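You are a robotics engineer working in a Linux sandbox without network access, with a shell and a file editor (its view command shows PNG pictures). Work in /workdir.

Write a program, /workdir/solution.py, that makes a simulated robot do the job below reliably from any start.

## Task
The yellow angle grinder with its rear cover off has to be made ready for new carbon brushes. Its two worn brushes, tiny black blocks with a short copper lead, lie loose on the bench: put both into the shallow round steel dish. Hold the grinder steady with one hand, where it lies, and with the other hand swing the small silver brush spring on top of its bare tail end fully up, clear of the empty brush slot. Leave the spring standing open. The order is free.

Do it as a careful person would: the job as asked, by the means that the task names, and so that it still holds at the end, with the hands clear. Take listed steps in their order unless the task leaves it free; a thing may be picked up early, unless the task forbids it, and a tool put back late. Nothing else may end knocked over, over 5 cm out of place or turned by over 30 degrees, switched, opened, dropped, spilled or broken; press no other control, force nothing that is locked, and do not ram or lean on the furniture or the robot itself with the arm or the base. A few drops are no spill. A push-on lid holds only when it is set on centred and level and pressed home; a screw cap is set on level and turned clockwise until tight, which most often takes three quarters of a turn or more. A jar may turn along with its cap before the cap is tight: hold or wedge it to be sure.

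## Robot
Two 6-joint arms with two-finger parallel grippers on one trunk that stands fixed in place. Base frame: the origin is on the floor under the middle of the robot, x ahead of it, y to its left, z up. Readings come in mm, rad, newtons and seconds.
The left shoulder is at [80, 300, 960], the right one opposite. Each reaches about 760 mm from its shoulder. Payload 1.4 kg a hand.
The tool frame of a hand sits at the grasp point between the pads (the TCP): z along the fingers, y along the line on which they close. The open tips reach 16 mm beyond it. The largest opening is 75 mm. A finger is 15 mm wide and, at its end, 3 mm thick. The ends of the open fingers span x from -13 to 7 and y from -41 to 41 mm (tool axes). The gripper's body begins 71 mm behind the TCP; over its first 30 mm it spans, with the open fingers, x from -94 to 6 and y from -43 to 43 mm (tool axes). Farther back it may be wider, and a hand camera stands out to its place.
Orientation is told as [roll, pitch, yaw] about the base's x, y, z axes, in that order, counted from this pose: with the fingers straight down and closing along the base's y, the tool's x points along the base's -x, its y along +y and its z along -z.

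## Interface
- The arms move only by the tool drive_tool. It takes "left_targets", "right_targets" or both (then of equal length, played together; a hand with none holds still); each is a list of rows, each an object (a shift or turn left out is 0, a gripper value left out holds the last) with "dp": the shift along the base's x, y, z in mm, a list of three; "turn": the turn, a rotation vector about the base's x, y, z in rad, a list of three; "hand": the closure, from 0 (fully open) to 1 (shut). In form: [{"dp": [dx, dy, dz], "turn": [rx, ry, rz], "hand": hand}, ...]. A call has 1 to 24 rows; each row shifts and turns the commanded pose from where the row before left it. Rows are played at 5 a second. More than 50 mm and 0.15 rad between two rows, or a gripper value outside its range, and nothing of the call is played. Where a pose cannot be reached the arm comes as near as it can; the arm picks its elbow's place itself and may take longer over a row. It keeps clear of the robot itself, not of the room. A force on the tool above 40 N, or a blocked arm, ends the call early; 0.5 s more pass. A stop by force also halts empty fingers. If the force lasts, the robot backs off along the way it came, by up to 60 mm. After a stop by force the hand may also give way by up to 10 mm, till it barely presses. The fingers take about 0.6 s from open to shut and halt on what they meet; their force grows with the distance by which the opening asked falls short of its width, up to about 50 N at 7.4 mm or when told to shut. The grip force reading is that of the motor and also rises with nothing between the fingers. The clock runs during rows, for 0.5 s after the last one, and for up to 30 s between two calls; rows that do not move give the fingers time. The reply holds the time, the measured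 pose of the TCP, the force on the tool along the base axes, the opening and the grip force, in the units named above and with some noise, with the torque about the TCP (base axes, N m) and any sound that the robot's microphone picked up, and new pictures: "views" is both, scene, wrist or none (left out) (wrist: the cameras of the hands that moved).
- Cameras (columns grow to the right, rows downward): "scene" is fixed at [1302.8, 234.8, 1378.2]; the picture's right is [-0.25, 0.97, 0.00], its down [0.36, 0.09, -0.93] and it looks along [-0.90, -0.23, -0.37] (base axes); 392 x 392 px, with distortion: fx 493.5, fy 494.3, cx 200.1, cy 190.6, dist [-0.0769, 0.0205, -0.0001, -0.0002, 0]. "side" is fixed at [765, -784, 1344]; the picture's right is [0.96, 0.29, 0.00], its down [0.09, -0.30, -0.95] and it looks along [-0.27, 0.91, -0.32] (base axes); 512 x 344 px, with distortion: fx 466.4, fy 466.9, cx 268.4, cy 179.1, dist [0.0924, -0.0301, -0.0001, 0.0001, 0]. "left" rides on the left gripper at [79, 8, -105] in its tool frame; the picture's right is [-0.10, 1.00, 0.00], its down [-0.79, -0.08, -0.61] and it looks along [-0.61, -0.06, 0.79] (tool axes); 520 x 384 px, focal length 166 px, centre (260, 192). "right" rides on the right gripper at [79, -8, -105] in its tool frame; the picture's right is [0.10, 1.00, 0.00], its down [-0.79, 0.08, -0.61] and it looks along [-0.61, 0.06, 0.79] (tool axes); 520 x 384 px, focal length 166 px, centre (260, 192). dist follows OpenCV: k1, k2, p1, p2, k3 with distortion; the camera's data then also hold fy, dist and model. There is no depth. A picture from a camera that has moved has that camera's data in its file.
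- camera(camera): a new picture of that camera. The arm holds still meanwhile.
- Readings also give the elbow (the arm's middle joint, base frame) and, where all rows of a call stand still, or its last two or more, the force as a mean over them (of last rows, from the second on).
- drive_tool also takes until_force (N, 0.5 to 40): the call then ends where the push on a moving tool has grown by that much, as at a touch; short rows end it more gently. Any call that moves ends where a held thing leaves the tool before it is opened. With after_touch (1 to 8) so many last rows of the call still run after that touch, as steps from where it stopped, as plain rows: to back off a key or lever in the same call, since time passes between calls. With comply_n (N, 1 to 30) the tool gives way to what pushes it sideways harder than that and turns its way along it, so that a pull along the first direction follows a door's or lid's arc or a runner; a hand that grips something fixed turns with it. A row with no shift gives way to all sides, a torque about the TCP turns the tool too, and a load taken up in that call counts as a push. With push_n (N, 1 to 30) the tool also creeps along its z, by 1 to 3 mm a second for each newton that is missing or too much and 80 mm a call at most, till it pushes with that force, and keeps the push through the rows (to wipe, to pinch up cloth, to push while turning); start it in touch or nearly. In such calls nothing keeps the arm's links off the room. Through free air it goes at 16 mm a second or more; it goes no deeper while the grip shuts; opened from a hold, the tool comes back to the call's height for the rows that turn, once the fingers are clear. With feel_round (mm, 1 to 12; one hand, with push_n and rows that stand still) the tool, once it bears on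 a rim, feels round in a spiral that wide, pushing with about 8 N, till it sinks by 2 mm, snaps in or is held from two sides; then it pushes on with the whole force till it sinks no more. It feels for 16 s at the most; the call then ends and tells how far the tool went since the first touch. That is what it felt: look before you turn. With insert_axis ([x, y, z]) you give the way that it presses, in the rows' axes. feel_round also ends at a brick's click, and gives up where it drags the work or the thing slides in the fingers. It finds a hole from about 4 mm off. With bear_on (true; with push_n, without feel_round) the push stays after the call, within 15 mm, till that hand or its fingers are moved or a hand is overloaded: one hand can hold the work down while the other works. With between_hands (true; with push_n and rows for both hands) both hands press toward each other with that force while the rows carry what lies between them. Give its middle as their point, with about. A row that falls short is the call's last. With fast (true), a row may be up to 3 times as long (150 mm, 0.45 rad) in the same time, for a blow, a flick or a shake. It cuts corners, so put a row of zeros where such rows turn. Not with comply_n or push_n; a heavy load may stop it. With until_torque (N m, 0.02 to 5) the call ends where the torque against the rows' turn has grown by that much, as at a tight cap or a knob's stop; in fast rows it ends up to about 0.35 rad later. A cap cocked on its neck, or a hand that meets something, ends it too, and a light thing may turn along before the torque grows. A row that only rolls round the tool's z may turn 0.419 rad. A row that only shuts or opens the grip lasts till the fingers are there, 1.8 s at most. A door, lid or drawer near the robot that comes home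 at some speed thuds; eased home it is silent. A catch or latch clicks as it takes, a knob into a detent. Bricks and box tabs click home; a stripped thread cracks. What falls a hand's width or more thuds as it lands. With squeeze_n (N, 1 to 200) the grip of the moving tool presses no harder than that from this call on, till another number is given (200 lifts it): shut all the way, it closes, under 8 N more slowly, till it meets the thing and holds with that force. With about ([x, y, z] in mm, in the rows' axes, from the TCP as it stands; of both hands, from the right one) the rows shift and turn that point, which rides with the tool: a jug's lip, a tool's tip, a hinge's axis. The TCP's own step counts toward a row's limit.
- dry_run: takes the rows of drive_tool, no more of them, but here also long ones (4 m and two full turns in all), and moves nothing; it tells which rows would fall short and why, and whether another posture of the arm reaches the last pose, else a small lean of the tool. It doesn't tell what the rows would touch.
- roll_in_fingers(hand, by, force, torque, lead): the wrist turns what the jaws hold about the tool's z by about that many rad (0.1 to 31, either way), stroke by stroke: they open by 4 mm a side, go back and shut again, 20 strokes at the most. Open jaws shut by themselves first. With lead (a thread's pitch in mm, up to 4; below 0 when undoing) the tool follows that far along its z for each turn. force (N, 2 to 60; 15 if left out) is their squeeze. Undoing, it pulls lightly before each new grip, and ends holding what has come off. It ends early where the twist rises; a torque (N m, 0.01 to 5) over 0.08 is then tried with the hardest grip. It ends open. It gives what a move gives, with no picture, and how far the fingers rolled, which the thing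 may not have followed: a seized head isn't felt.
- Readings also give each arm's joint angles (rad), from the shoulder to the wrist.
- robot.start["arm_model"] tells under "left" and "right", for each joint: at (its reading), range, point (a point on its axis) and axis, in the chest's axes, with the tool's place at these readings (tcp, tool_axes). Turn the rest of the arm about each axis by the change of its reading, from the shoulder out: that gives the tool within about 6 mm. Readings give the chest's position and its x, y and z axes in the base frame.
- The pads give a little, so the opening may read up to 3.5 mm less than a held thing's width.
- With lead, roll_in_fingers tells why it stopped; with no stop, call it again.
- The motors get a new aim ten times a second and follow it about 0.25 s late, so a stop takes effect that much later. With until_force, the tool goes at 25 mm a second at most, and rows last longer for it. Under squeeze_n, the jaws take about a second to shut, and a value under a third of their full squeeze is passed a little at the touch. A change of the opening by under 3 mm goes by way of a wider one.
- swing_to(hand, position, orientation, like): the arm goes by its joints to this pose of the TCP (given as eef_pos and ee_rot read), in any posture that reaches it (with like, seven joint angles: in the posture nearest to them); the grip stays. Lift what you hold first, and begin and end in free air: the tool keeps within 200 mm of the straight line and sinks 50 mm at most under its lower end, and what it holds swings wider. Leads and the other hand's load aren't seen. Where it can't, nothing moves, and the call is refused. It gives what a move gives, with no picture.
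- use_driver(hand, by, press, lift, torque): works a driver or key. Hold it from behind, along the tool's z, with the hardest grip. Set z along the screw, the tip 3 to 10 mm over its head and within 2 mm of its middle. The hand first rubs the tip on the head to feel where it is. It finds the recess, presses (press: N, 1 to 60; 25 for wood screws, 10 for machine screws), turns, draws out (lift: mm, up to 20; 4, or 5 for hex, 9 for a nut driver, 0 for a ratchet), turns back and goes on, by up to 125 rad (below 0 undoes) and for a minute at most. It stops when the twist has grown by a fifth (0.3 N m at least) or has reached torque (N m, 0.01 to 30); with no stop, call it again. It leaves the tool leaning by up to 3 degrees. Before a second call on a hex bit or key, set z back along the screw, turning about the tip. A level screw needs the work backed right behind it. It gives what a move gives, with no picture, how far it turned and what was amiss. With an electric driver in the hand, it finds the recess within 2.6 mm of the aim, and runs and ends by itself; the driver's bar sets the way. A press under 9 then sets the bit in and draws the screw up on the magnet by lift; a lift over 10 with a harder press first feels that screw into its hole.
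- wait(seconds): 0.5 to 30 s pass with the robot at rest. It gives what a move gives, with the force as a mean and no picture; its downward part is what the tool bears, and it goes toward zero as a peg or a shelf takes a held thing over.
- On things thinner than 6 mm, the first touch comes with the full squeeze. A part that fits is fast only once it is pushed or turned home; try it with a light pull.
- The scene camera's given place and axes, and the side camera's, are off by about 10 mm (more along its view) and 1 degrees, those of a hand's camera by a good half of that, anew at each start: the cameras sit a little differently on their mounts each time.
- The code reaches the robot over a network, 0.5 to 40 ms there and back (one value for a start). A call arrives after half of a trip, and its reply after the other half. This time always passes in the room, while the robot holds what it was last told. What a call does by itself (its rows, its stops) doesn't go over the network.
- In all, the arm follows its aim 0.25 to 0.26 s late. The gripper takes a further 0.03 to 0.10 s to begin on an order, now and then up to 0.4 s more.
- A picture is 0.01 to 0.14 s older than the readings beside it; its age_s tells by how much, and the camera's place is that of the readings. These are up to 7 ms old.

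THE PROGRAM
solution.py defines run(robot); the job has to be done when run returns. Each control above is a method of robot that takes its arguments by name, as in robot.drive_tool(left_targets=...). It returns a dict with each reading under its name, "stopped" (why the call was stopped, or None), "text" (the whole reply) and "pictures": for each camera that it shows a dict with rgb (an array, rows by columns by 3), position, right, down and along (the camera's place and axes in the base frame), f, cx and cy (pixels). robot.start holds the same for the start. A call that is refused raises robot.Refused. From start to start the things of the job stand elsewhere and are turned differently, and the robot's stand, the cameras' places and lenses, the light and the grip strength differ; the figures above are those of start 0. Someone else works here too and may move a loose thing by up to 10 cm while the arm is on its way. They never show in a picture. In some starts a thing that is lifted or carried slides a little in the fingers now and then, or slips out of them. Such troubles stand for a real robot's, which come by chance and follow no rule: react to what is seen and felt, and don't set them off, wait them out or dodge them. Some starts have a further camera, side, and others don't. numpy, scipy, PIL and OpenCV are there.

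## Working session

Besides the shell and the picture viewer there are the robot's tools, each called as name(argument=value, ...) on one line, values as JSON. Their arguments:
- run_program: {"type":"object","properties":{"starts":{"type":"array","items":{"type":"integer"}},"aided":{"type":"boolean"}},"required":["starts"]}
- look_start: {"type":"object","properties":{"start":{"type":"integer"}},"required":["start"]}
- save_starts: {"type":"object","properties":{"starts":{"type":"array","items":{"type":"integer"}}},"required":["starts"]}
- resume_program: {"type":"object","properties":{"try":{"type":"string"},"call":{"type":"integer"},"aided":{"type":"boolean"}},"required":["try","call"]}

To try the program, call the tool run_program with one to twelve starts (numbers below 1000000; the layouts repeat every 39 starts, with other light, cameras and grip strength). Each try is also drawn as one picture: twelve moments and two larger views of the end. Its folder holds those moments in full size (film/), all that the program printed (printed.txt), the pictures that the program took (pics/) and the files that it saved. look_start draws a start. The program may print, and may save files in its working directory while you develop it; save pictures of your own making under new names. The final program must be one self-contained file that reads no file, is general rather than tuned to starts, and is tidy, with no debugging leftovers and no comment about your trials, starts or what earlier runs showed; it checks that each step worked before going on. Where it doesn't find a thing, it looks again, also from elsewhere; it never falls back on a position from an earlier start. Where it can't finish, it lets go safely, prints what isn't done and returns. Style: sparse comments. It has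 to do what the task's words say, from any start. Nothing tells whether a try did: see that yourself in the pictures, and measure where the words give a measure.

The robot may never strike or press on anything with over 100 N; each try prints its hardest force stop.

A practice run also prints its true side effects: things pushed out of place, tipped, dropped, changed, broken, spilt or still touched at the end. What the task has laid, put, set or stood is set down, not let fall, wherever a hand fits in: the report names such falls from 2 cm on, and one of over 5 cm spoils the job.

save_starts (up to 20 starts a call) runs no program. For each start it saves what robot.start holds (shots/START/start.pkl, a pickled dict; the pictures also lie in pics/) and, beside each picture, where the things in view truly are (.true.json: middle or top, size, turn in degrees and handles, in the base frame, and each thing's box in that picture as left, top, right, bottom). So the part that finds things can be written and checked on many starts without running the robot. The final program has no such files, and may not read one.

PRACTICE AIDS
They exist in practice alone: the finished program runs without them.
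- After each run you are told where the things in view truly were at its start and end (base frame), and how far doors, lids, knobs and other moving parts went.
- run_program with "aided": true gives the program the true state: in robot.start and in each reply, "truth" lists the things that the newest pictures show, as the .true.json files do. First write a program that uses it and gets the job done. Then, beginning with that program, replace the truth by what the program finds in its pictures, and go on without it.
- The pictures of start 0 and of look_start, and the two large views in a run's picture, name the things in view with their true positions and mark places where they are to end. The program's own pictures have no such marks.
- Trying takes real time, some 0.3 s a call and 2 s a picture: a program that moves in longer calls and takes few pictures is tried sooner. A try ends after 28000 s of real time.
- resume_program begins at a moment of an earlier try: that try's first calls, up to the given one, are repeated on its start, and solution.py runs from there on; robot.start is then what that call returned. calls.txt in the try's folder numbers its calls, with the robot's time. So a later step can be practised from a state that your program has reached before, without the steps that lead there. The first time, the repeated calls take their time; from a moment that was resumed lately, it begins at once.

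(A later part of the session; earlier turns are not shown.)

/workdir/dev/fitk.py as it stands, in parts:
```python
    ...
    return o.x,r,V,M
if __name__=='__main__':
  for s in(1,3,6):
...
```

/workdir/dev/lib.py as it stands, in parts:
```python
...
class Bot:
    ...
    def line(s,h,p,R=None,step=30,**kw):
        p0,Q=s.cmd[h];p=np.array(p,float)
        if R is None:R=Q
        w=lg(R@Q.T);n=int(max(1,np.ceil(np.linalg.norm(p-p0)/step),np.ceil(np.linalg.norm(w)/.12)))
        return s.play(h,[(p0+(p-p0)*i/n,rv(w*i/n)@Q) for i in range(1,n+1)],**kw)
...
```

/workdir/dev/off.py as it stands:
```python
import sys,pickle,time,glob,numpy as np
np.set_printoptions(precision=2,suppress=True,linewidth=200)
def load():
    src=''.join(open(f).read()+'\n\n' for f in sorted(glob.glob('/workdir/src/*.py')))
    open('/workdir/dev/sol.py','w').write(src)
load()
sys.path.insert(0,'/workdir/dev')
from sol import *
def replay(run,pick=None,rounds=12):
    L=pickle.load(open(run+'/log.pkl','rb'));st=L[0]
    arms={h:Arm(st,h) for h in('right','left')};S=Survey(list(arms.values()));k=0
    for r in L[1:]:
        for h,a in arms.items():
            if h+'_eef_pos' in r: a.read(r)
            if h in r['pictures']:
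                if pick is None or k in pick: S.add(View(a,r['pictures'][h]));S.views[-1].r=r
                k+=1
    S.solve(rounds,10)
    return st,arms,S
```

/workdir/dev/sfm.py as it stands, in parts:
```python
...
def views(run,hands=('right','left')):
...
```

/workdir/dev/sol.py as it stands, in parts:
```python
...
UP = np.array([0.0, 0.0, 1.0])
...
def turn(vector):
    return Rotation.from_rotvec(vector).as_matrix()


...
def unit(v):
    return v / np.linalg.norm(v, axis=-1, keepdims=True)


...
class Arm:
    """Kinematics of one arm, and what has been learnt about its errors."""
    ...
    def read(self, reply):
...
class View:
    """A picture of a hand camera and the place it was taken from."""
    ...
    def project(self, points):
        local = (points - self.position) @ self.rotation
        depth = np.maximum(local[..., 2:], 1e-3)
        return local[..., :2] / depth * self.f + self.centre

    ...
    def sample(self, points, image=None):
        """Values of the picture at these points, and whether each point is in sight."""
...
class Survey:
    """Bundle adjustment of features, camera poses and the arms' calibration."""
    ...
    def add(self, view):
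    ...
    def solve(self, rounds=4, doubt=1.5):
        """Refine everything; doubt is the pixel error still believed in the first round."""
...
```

View /workdir/dev/m1.png

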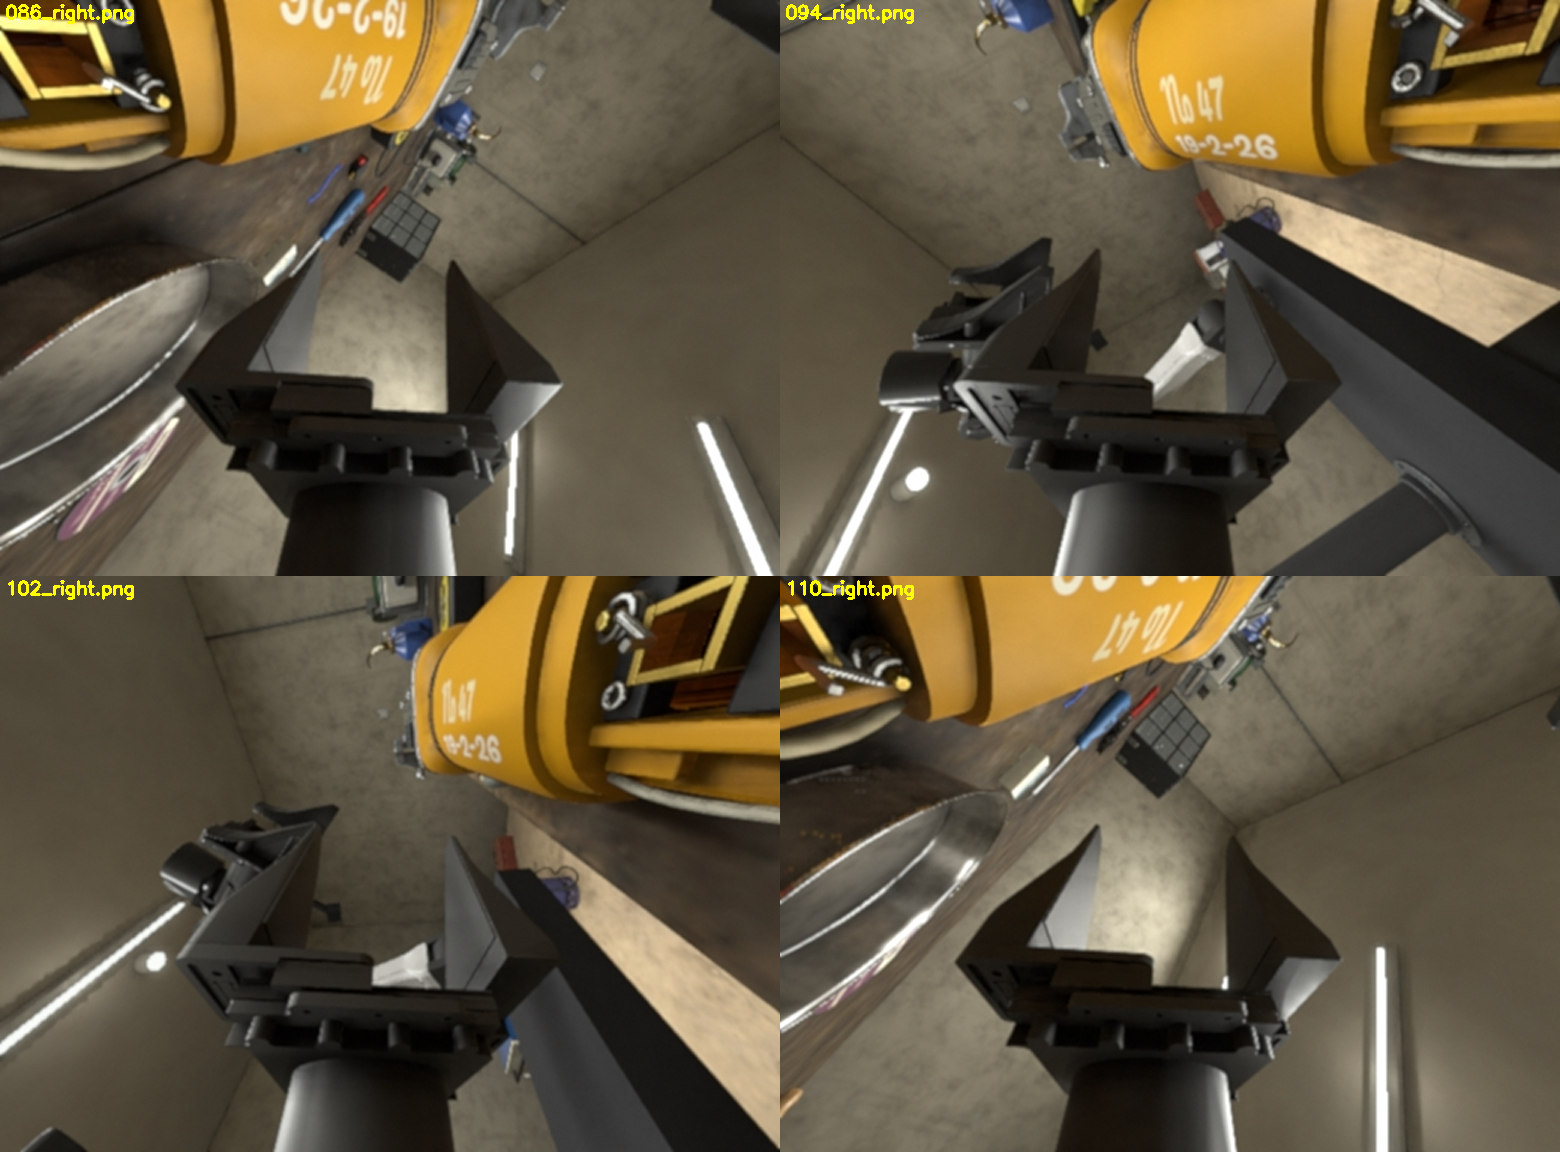

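View /workdir/start0/pics/000_scene.png

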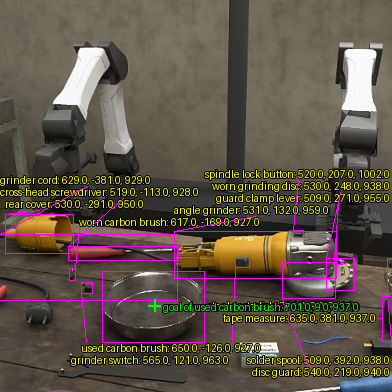

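```bash
cd /workdir; cat > dev/t5.py <<'E'
from off import *
L8=pickle.load(open('/workdir/runs/008_start3/log.pkl','rb'))
L9=pickle.load(open('/workdir/runs/009_start3/log.pkl','rb'))
st=L8[0]
arms={h:Arm(st,h) for h in('right','left')};S=Survey(list(arms.values()))
def feed(L,tag,hs=('right','left')):
    for k,r in enumerate(L[1:],1):
        for h,a in arms.items():
            if h+'_eef_pos' in r: a.read(r)
            if h in r['pictures'] and h in hs:
                S.add(View(a,r['pictures'][h]));S.views[-1].tag=(tag,k);S.views[-1].truth=r.get('truth')
feed(L8,8,('right',));S.solve(12,10)
feed(L9,9);S.solve(10,5)
for i,v in enumerate(S.views): print(i,v.tag,v.position,v.support,np.degrees(v.play))
print(arms['right'].calibration)
for v in S.views: v.words=None
pickle.dump(S.views,open('/workdir/dev/views3.pkl','wb'))
for t in S.views[-1].truth: print(t)
E
cd dev; time python t5.py
```

```text
0 (8, 5) [ 236.95 -228.3  1135.81] 289 [-0.17 -0.    0.03 -0.03 -0.14 -0.08]
1 (8, 6) [ 277.9  -130.22 1156.59] 738 [-0.16  0.    0.01 -0.03  0.02 -0.08]
2 (8, 7) [ 297.47 -102.02 1113.46] 594 [-0.05 -0.01 -0.   -0.03 -0.04 -0.03]
3 (8, 8) [ 334.9  -127.02 1113.5 ] 559 [ 0.14 -0.04  0.01  0.03 -0.   -0.04]
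4 (8, 9) [ 238.4   -65.38 1130.47] 354 [-0.07  0.03 -0.01 -0.03  0.1  -0.04]
5 (8, 10) [ 319.84  -13.27 1100.79] 455 [-0.11  0.02  0.    0.03 -0.01  0.02]
6 (8, 11) [ 297.66 -104.86 1151.11] 588 [ 0.21  0.01  0.02  0.01 -0.03 -0.01]
7 (8, 12) [ 400.33 -181.13 1111.17] 339 [ 0.16 -0.04 -0.    0.05 -0.02  0.03]
8 (8, 13) [ 395.64 -160.51 1126.61] 370 [-0.08  0.02  0.   -0.04  0.03  0.03]
9 (8, 14) [ 334.24 -128.47 1132.08] 454 [-0.06  0.05  0.01 -0.03  0.15 -0.03]
10 (8, 15) [ 311.71 -218.94 1148.15] 390 [ 0.17  0.02 -0.02  0.05 -0.09 -0.03]
11 (8, 16) [ 374.68 -267.57 1142.85] 374 [ 0.16 -0.01  0.    0.02  0.02  0.01]
12 (8, 17) [ 284.91 -261.93 1115.55] 301 [-0.09 -0.02 -0.01  0.01 -0.06  0.02]
13 (8, 18) [ 303.64 -135.17 1142.89] 396 [-0.06 -0.01  0.   -0.   -0.04  0.06]
14 (8, 19) [ 368.6  -176.66 1194.94] 440 [ 0.2  -0.01 -0.   -0.01 -0.06  0.07]
15 (8, 20) [ 399.23 -190.76 1177.28] 270 [ 0.16  0.01  0.01  0.01 -0.09  0.04]
16 (8, 21) [ 434.99  -52.99 1175.79] 211 [-0.05 -0.01  0.01  0.05  0.11  0.06]
17 (8, 22) [ 377.14   21.43 1185.36] 131 [0.05 0.02 0.02 0.03 0.03 0.08]
18 (8, 23) [ 355.71 -204.25 1193.04] 268 [ 0.1  -0.03 -0.   -0.01 -0.11  0.03]
19 (8, 24) [ 440.82 -282.38 1157.58] 279 [ 0.11  0.   -0.02 -0.03  0.01  0.04]
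20 (8, 25) [ 492.65 -252.21 1049.73] 152 [ 0.16 -0.    0.03  0.01  0.04 -0.02]
21 (8, 26) [ 338.77 -258.71 1063.1 ] 186 [-0.09  0.03 -0.04 -0.05 -0.03  0.04]
22 (8, 27) [ 233.76 -193.81 1112.94] 421 [-0.14 -0.02 -0.02 -0.   -0.09 -0.01]
23 (8, 28) [ 212.49 -148.98 1096.37] 343 [-0.08 -0.07  0.01  0.07 -0.08  0.02]
24 (8, 29) [ 341.28  -96.53 1086.15] 371 [ 0.18 -0.02  0.01  0.01  0.03 -0.05]
25 (8, 30) [ 246.73 -134.7  1101.35] 370 [-0.09  0.   -0.01  0.   -0.04  0.01]
26 (8, 31) [ 334.1  -173.74 1166.42] 292 [ 0.11 -0.03 -0.01 -0.    0.   -0.05]
27 (8, 32) [ 339.28  -56.31 1152.87] 421 [-0.02 -0.01 -0.   -0.    0.04 -0.02]
28 (8, 33) [ 282.49  -53.91 1157.5 ] 611 [-0.04  0.03 -0.01 -0.02  0.14  0.01]
29 (8, 34) [ 254.3   72.5 1129.2] 232 [-0.09  0.07  0.   -0.05  0.13 -0.05]
30 (8, 35) [ 260.59  -53.92 1141.58] 476 [ 0.17  0.    0.01  0.02  0.07 -0.02]
31 (8, 36) [ 279.35 -119.55 1193.24] 420 [ 0.1  -0.01  0.02 -0.01 -0.02 -0.1 ]
32 (8, 37) [ 293.99 -110.11 1162.16] 395 [ 0.05  0.02  0.   -0.02 -0.03 -0.08]
33 (8, 38) [ 296.66    3.84 1194.63] 367 [-0.06 -0.02  0.   -0.01 -0.03 -0.06]
34 (8, 39) [ 356.19   44.08 1234.46] 312 [ 0.16 -0.02 -0.01  0.02 -0.04 -0.05]
35 (8, 40) [ 370.6  -130.14 1215.74] 246 [ 0.05  0.07  0.   -0.01  0.03 -0.06]
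36 (9, 70) [ 416.83   20.61 1067.29] 316 [-0.15 -0.02  0.    0.03  0.   -0.08]
37 (9, 72) [ 417.91   22.71 1037.43] 333 [-0.11 -0.03  0.   -0.01  0.07 -0.06]
38 (9, 74) [ 417.79   23.1  1017.89] 275 [-0.07 -0.   -0.02 -0.07  0.09 -0.06]
39 (9, 77) [ 465.88   23.04 1068.23] 239 [-0.08  0.04 -0.01 -0.05  0.05  0.11]
40 (9, 79) [ 462.78   20.98 1042.58] 284 [-0.1  -0.07  0.04 -0.02  0.02  0.16]
41 (9, 81) [ 462.14   20.7  1021.41] 223 [-0.1  -0.01  0.   -0.02  0.01  0.14]
42 (9, 84) [ 444.22    4.73 1046.21] 259 [-0.14  0.01 -0.02  0.09 -0.02 -0.06]
43 (9, 86) [ 442.87    3.67 1019.28] 239 [-0.14 -0.01 -0.02  0.05 -0.01  0.01]
44 (9, 88) [442.9    3.83 999.45] 170 [-0.13  0.02 -0.02 -0.04 -0.01  0.07]
45 (9, 91) [ 403.03   36.24 1052.17] 314 [ 0.14 -0.01  0.02 -0.02 -0.08 -0.01]
46 (9, 93) [ 404.73   37.01 1021.91] 285 [ 0.15  0.   -0.02  0.01 -0.07  0.01]
47 (9, 95) [ 405.42   37.01 1001.99] 208 [ 0.16 -0.02 -0.    0.01 -0.02  0.02]
48 (9, 98) [ 474.59   16.75 1043.17] 193 [-0.13  0.06 -0.    0.07  0.03 -0.05]
49 (9, 100) [ 473.29   16.23 1019.5 ] 213 [-0.16  0.   -0.01 -0.01  0.01  0.06]
50 (9, 102) [472.86  16.5  999.57] 123 [-0.09  0.    0.02  0.01  0.04  0.08]
[ 0.01 -0.    0.01 -0.08  0.03 -0.05  0.    0.01 -0.    0.01  0.01 -0.    0.12  4.43 -4.74 -0.01 -0.01 -0.  ]
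{'name': 'worn carbon brush', 'centre': [578.0, -139.0, 927.0], 'size': [14.0, 6.0, 15.0], 'yaw': 78.0, 'tilt': 0, 'foot_top_z': [920.0, 935.0]}
{'name': 'steel parts dish', 'centre': [573.0, 33.0, 941.0], 'size': [150.0, 146.0, 42.0], 'yaw': -172.0, 'tilt': 0, 'foot_top_z': [920.0, 962.0]}
{'name': 'used carbon brush', 'centre': [550.0, -126.0, 927.0], 'size': [14.0, 6.0, 16.0], 'yaw': -90.0, 'tilt': 90, 'foot_top_z': [920.0, 934.0]}
{'name': 'angle grinder', 'centre': [431.0, 132.0, 959.0], 'size': [76.0, 66.0, 279.0], 'yaw': 0.0, 'tilt': 99, 'foot_top_z': [905.0, 1013.0]}
{'name': 'upper brush spring', 'centre': [433.0, 59.0, 973.0], 'handles': [[432.0, 57.0, 974.0]], 'moves': 'turns', 'axis': [0.01, -0.15, 0.99], 'pivot': [437.0, 66.0, 973.0], 'now': 0.0, 'shut_open': [0.0, 80.0]}
{'name': 'spindle lock button', 'centre': [420.0, 207.0, 1002.0], 'moves': 'slides', 'axis': [-0.01, 0.15, -0.99], 'now': -0.0, 'shut_open': [0.0, 4.0]}
{'name': 'grinder switch', 'centre': [465.0, 121.0, 963.0], 'handles': [[470.0, 126.0, 964.0]], 'moves': 'slides', 'axis': [-0.01, 0.99, 0.15], 'now': -0.0, 'shut_open': [0.0, 12.0]}
{'name': 'disc guard', 'centre': [440.0, 219.0, 940.0], 'handles': [[492.0, 248.0, 938.0]], 'moves': 'turns', 'axis': [0.01, -0.15, 0.99], 'pivot': [430.0, 246.0, 948.0], 'now': -0.0, 'shut_open': [-40.0, 40.0]}
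{'name': 'guard clamp lever', 'centre': [409.0, 271.0, 955.0], 'handles': [[418.0, 280.0, 956.0]], 'moves': 'turns', 'axis': [0.01, -0.15, 0.99], 'pivot': [398.0, 260.0, 953.0], 'now': -0.0, 'shut_open': [0.0, 70.0]}
{'name': 'worn grinding disc', 'centre': [430.0, 248.0, 938.0], 'size': [115.0, 115.0, 3.0], 'yaw': -90.0, 'tilt': 171, 'foot_top_z': [927.0, 949.0]}
{'name': 'solder spool', 'centre': [409.0, 392.0, 938.0], 'size': [56.0, 62.0, 36.0], 'yaw': -90.0, 'tilt': 0, 'foot_top_z': [920.0, 956.0]}
{'name': 'tape measure', 'centre': [535.0, 381.0, 937.0], 'size': [68.0, 66.0, 34.0], 'yaw': -87.0, 'tilt': 0, 'foot_top_z': [920.0, 954.0]}
{'name': 'cross-head screwdriver', 'centre': [419.0, -113.0, 928.0], 'size': [207.0, 27.0, 24.0], 'yaw': -66.0, 'tilt': 13, 'foot_top_z': [908.0, 948.0]}
{'name': 'blue lead', 'centre': [590.0, 266.0, 921.0], 'size': [74.0, 15.0, 3.0], 'yaw': -76.0, 'tilt': 0, 'foot_top_z': [920.0, 923.0]}
{'name': 'brush box flap', 'centre': [650.0, 175.0, 936.0], 'moves': 'turns', 'axis': [-0.24, 0.97, 0.0], 'pivot': [665.0, 179.0, 936.0], 'now': -0.0, 'shut_open': [0.0, 130.0]}
{'name': 'soldering gun', 'centre': [487.0, 607.0, 936.0], 'size': [238.0, 154.0, 46.0], 'yaw': -103.0, 'tilt': 4, 'foot_top_z': [903.0, 968.0]}
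real	0m16.715s
user	0m26.402s
sys	0m3.059s
```

```bash
cd /workdir/dev; cat > t6.py <<'E'
from off import *
V=pickle.load(open('views3.pkl','rb'))
def aimed(v,c,half=22,n=520):
    z=unit(c-v.position);x=unit(np.cross(z,UP));y=np.cross(z,x)
    t=np.linspace(-half,half,n)
    P=c+t[None,:,None]*x+t[:,None,None]*y
    px=v.project(P).astype(np.float32)
    im=cv2.remap(v.rgb,px,None,cv2.INTER_LANCZOS4)
    return im,P
if __name__=='__main__':
    c=np.array([433,57,968.])
    ims=[]
    for i in (38,41,44,47,50,43):
        im,P=aimed(V[i],c);im=im[:,:,::-1].copy()
        cv2.putText(im,'%d %s'%(i,(V[i].position-c).round()),(5,18),0,.6,(0,255,255),2);ims.append(im)
    cv2.imwrite('m1.png',np.vstack([np.hstack(ims[:3]),np.hstack(ims[3:])]))
E
python t6.py
```

```text
(no output)
```

View /workdir/dev/m1.png

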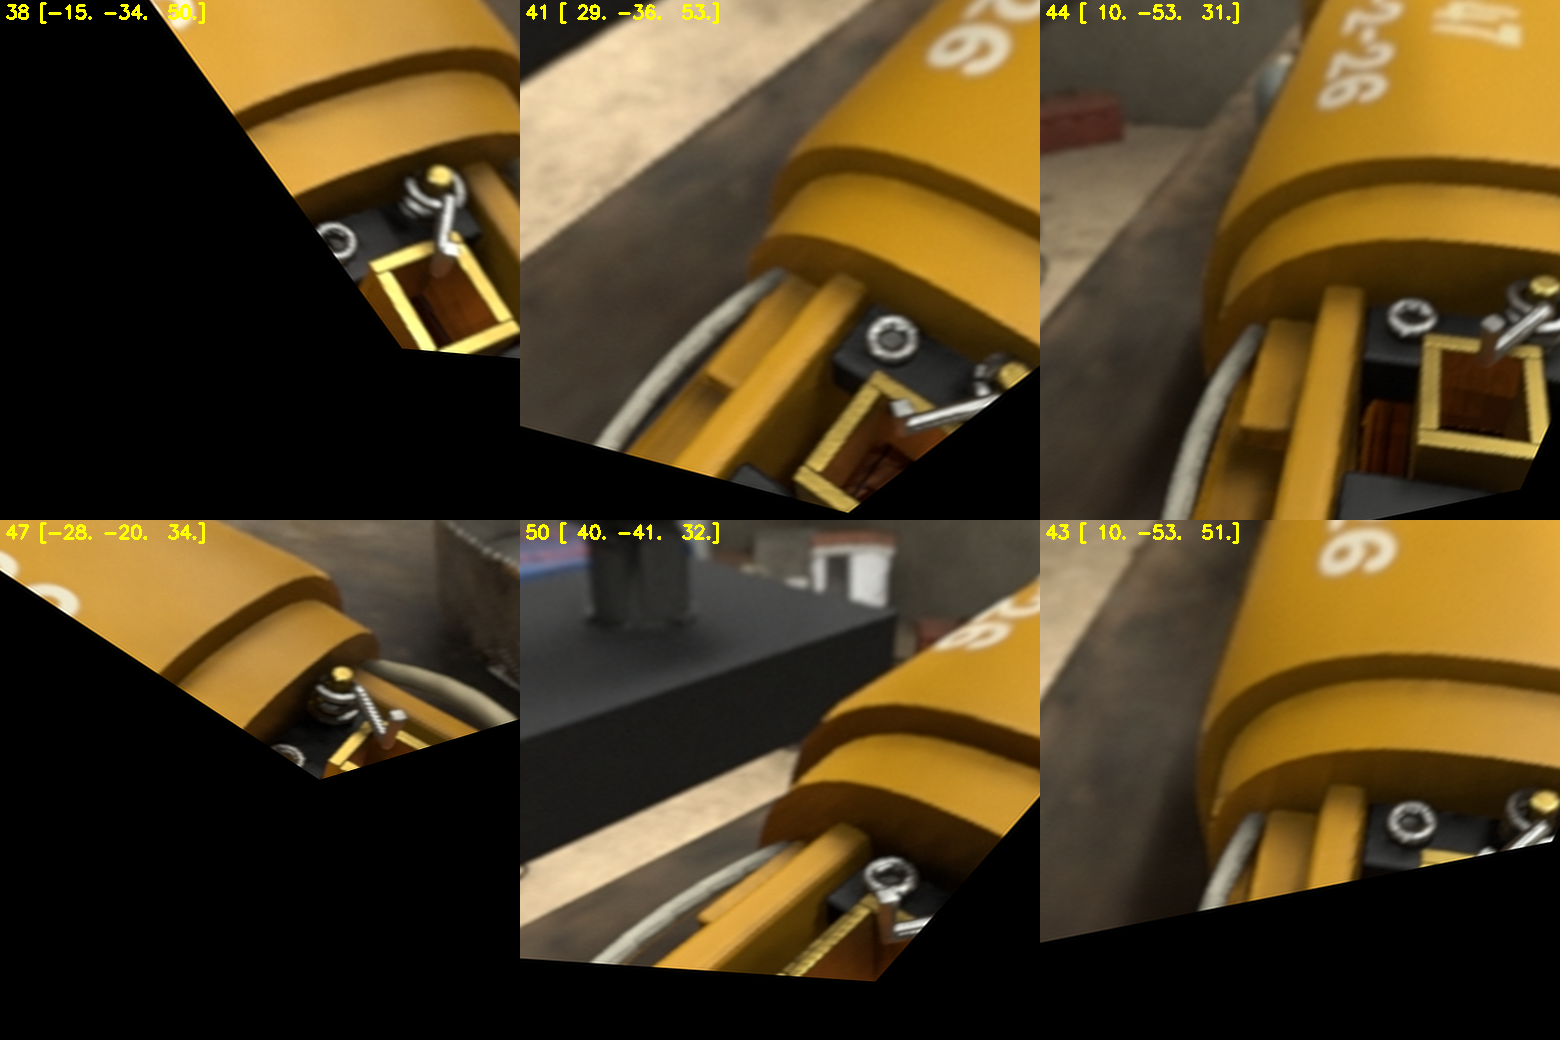

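```bash
cd /workdir/dev; cat > t7.py <<'E'
from t6 import *
c=np.array([433,57,968.])
def ray(i,x,y,c=c,half=22):
    P=aimed(V[i],c,half)[1];return V[i].position,unit(P[int(y)%520,int(x)%520]-V[i].position)
def tri(obs,**k):
    A=np.zeros((3,3));b=np.zeros(3);R=[ray(*o,**k) for o in obs]
    for o,d in R: M=np.eye(3)-np.outer(d,d);A+=M;b+=M@o
    p=np.linalg.solve(A,b);return p,np.array([np.linalg.norm(np.cross(p-o,d)) for o,d in R])
if __name__=='__main__':
  print('post',*tri([(38,440,176),(41,1016,374),(44,1546,286),(47,343,675),(43,1546,802)]))
  print('tab',*tri([(38,452,243),(41,902,408),(44,1493,324),(47,398,715),(50,885,891)]))
  print('screw',*tri([(38,336,240),(41,893,338),(44,1413,316),(50,890,873),(43,1412,821)]))
  print('frame nw',*tri([(38,369,264),(41,878,373),(44,1427,337),(50,872,897)]))
  print('frame sw',*tri([(41,797,478),(44,1419,444)]))
  print('frame ne',*tri([(38,459,232),(44,1538,346)]))
  print('tab foot',*tri([(38,440,272),(44,1487,364),(47,383,745),(50,889,938),(41,905,432)]))
E
python t7.py
```

```text
post [453.93  60.75 965.52] [0.01 0.26 0.07 0.12 0.11]
tab [448.81  51.67 967.43] [0.48 0.11 0.31 0.16 0.36]
screw [442.82  60.52 961.3 ] [0.12 0.16 0.21 0.22 0.07]
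frame nw [444.12  56.33 961.95] [0.06 0.07 0.13 0.13]
frame sw [444.18  45.33 960.03] [0.05 0.05]
frame ne [453.33  55.59 962.81] [0.12 0.12]
tab foot [448.98  52.44 962.87] [0.21 0.16 0.23 0.38 0.28]
```

```bash
cd /workdir/dev; cat > t8.py <<'E'
from t6 import *
c=np.array([450,52,962.])
if __name__=='__main__':
    ims=[]
    for i in (38,41,44,47,50,37):
        im,P=aimed(V[i],c,28);im=im[:,:,::-1].copy()
        cv2.putText(im,'%d %s'%(i,(V[i].position-c).round()),(5,18),0,.6,(0,255,255),2);ims.append(im)
    cv2.imwrite('m1.png',np.vstack([np.hstack(ims[:3]),np.hstack(ims[3:])]))
E
python t8.py
```

```text
(no output)
```

View /workdir/dev/m1.png

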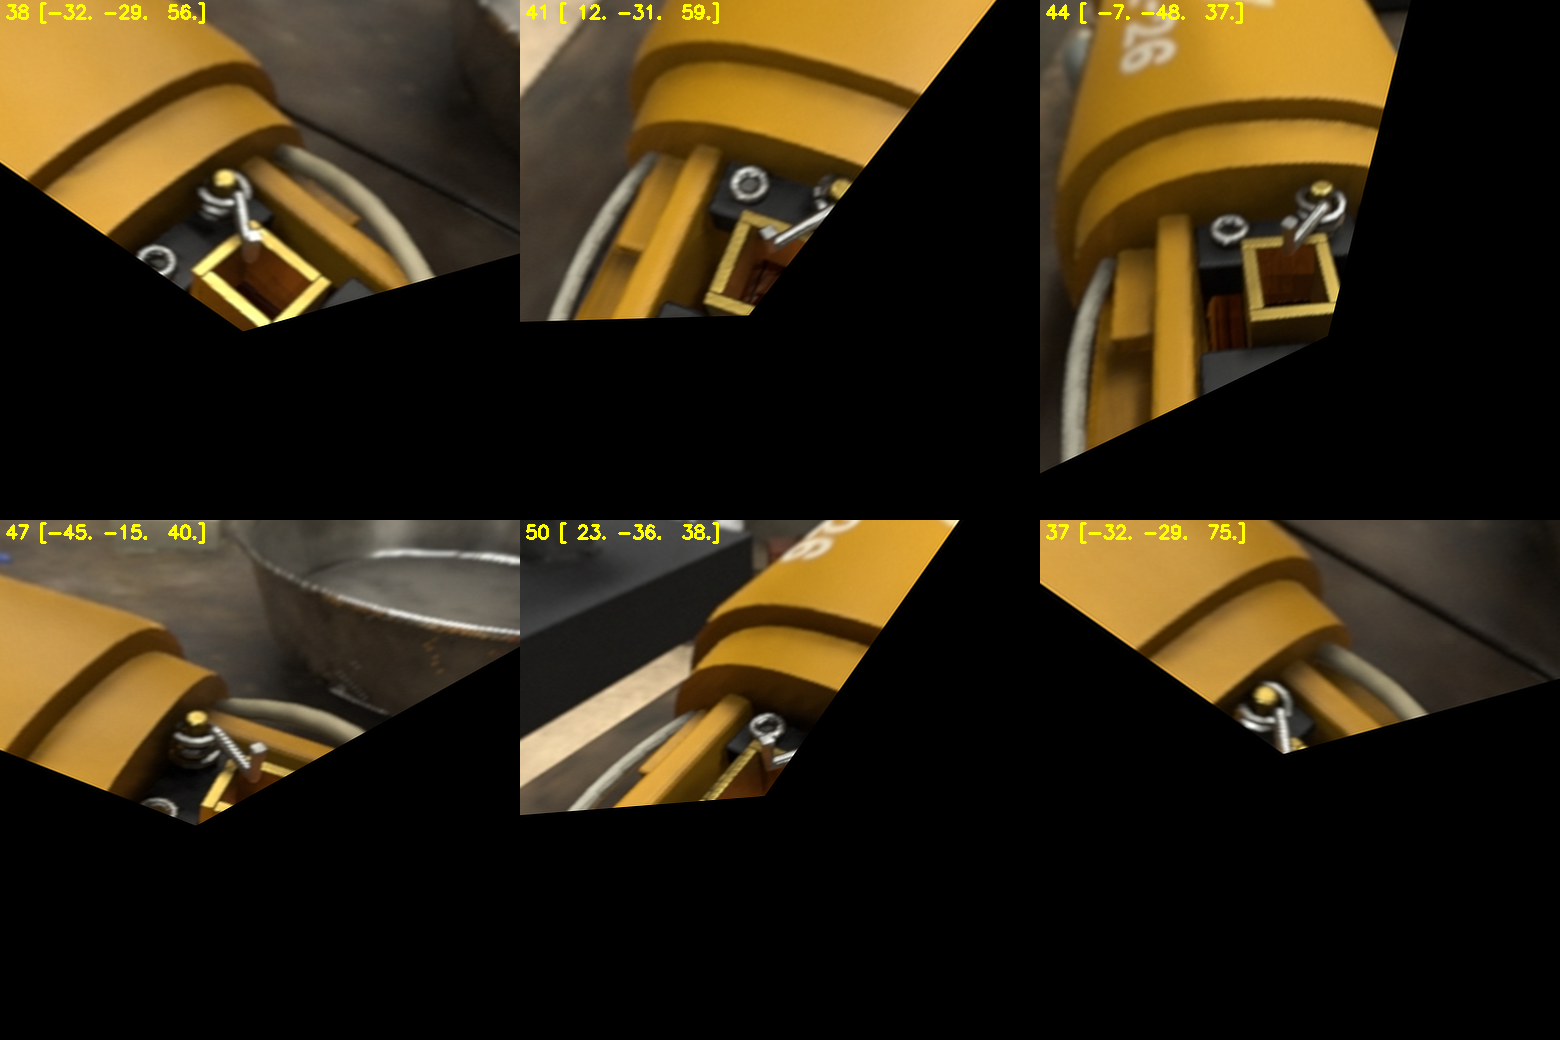

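```bash
cd /workdir/dev; cat > t9.py <<'E'
from t7 import *
k=dict(c=np.array([450,52,962.]),half=28)
post=np.array([453.93,60.75,965.52])
Rg=turn([0,0,np.radians(-1.9)])@turn([np.radians(8.6),0,0])
def pr(n,o):
    p,e=tri(o,**k);print(n,p,e,'rel',(p-post)@Rg)
pr('ribL outer',[(41,699,148),(44,1160,216),(50,727,697)])
pr('ribL inner',[(41,721,154),(44,1190,216),(50,750,707)])
pr('block',[(41,668,303),(44,1205,355)])
pr('ribR inner',[(38,246,163),(47,210,720),(37,1286,668)])
pr('ribR outer',[(38,262,156),(47,220,713),(37,1300,662)])
pr('frame se',[(38,330,283),(44,1343,312)])
for n,p in dict(tab=[448.81,51.67,967.43],screw=[442.82,60.52,961.3],nw=[444.12,56.33,961.95],sw=[444.18,45.33,960.03],ne=[453.33,55.59,962.81],foot=[448.98,52.44,962.87]).items(): print(n,(p-post)@Rg)
ims=[]
for i in (16,17,33,36,28,2):
    im,P=aimed(V[i],post+[-5,-20,-5],50);im=im[:,:,::-1].copy()
    cv2.putText(im,'%d %s'%(i,(V[i].position-post).round()),(5,18),0,.6,(0,255,255),2);ims.append(im)
cv2.imwrite('m1.png',np.vstack([np.hstack(ims[:3]),np.hstack(ims[3:])]))
E
python t9.py
```

```text
ribL outer [434.89  63.02 961.57] [0.38 0.37 0.38] rel [-19.1    1.03  -4.15]
ribL inner [438.09  63.44 961.03] [0.21 0.25 0.39] rel [-15.93   1.47  -4.76]
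block [439.12  45.1  956.2 ] [0.1 0.1] rel [-14.29 -17.35  -6.81]
ribR inner [460.16  62.92 961.52] [0.47 1.07 0.6 ] rel [ 6.15  1.75 -4.31]
ribR outer [462.11  62.29 961.51] [0.51 1.06 0.63] rel [ 8.13  1.19 -4.23]
frame se [453.45  44.92 960.45] [0.12 0.12] rel [  0.05 -16.41  -2.64]
tab [-4.82 -8.86  3.27]
screw [-11.1   -1.22  -4.08]
nw [-9.66 -5.22 -2.82]
sw [ -9.23 -16.38  -3.08]
ne [-0.43 -5.52 -1.91]
foot [-4.67 -8.77 -1.35]
```

View /workdir/dev/m1.png

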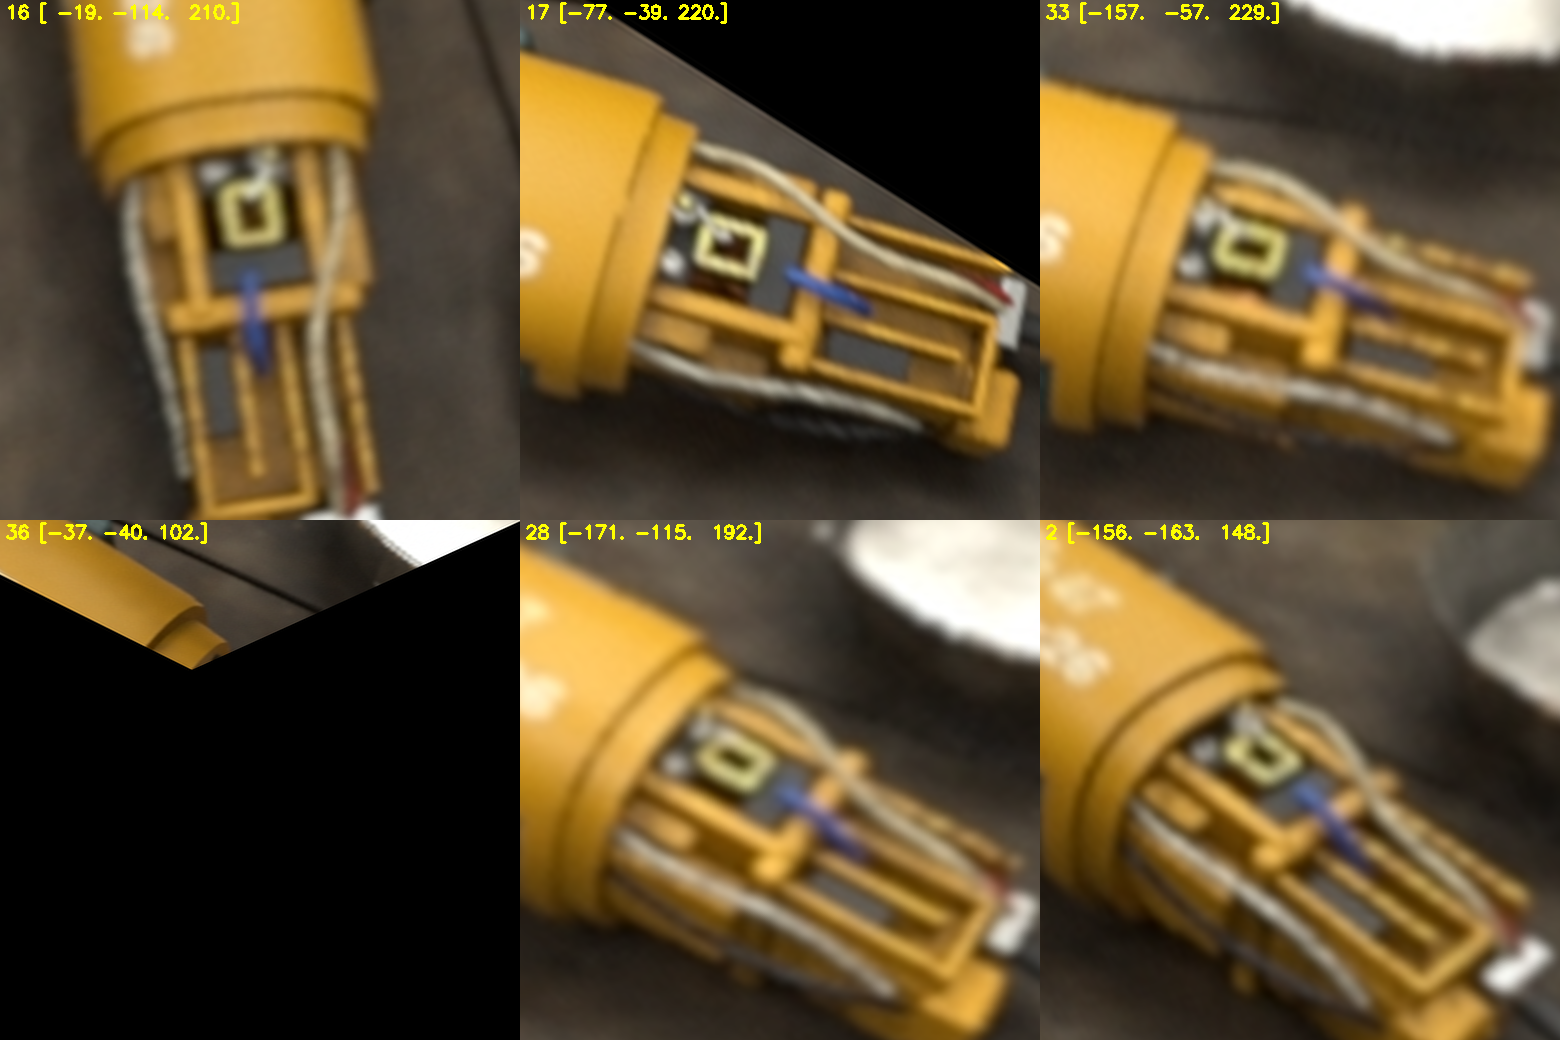

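```bash
cd /workdir/dev; cat > t10.py <<'E'
from t6 import *
post=np.array([453.93,60.75,965.52])
ims=[]
for i in (5,17,29,33,34,10):
    im,P=aimed(V[i],post+[-5,70,-10],140);im=im[:,:,::-1].copy()
    cv2.putText(im,'%d %s'%(i,(V[i].position-post).round()),(5,18),0,.6,(0,255,255),2);ims.append(im)
cv2.imwrite('m1.png',np.vstack([np.hstack(ims[:3]),np.hstack(ims[3:])]))
for s in (1,3,6):
    st,arms,S=replay('/workdir/runs/008_start%d'%s)
    for v in S.views: v.words=None;v.truth=v.r.get('truth');v.r=None
    pickle.dump((st,S.views,S.landmarks),open('d8_%d.pkl'%s,'wb'))
    print(s,[a.calibration for a in arms.values()])
E
python t10.py
```

```text
1 [array([ 0.02, -0.  , -0.  , -0.03,  0.03,  0.04,  0.  ,  0.01, -0.  ,  0.01,  0.  , -0.  , -5.5 ,  2.7 ,  4.85,  0.01, -0.  ,  0.  ]), array([-0.02, -0.  ,  0.  ,  0.01, -0.02,  0.03,  0.  ,  0.01, -0.  ,  0.01,  0.01, -0.  ,  1.1 ,  1.49, -6.87,  0.  , -0.01, -0.  ])]
3 [array([ 0.03, -0.  ,  0.01, -0.08,  0.03, -0.04,  0.  ,  0.01,  0.  ,  0.01,  0.01, -0.  ,  0.38,  4.4 , -3.8 , -0.01, -0.01, -0.  ]), array([-0.01, -0.01,  0.02, -0.03,  0.04, -0.01,  0.  ,  0.01,  0.01,  0.  ,  0.  , -0.  ,  0.04, -0.06,  6.86, -0.  , -0.01, -0.  ])]
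6 [array([-0.01,  0.01, -0.  ,  0.05,  0.  ,  0.02,  0.  ,  0.01,  0.  ,  0.01,  0.01, -0.  , -6.18,  3.26, -1.7 ,  0.01,  0.01,  0.  ]), array([ 0.01,  0.  ,  0.  ,  0.01, -0.  , -0.01,  0.  ,  0.01,  0.  ,  0.  ,  0.  ,  0.  , -2.3 ,  5.86,  0.63, -0.  ,  0.01,  0.  ])]
```

View /workdir/dev/m1.png

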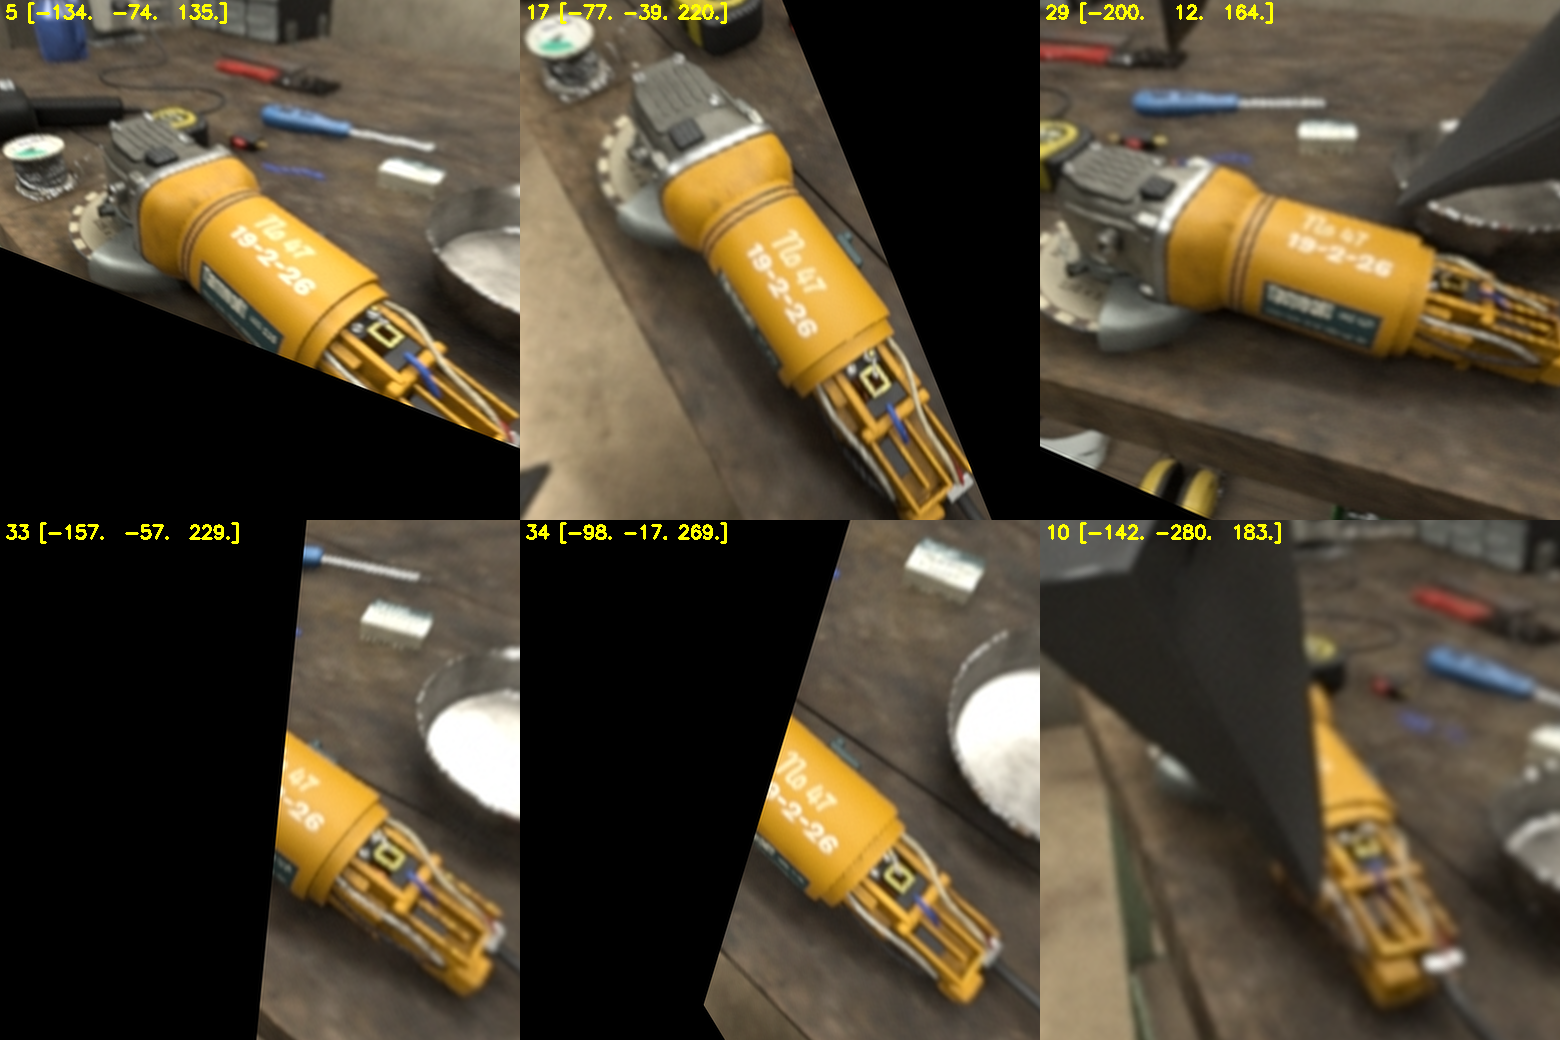

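```bash
cd /workdir/dev; cat > t11.py <<'E'
from t6 import *
post=np.array([453.93,60.75,965.52])
Rg=turn([0,0,np.radians(-1.9)])@turn([np.radians(8.6),0,0])
def plane(v,o,ex,ey,xs,ys):
    P=o+xs[None,:,None]*ex+ys[:,None,None]*ey
    return v.sample(P)[0]
# plane through the axis, facing each camera
ax=post+Rg@[-5,0,-25.5];ims=[]
for i in (5,17,29,34,16,28):
    v=V[i];d=v.position-ax;e=Rg[:,1];n=unit(d-e*(d@e));ex=np.cross(n,e)
    im=plane(v,ax,e,-ex,np.arange(-90,220,.4),np.arange(-55,55,.4))[:,:,::-1].copy()
    for y in range(-80,220,20): cv2.line(im,(int((y+90)/.4),0),(int((y+90)/.4),12),(0,255,0));cv2.putText(im,str(y),(int((y+90)/.4)-8,24),0,.35,(0,255,0))
    D=d@n;
    for r in(-30,30):
        rr=r*D/np.sqrt(D*D-r*r);cv2.line(im,(0,int((rr+55)/.4)),(775,int((rr+55)/.4)),(255,0,0))
    cv2.putText(im,'%d %s'%(i,(d@Rg).round()),(5,268),0,.5,(0,255,255),1);ims.append(im)
cv2.imwrite('m1.png',np.vstack([np.hstack(ims[k:k+2]) for k in(0,2,4)]))
E
python t11.py
```

```text
(no output)
```

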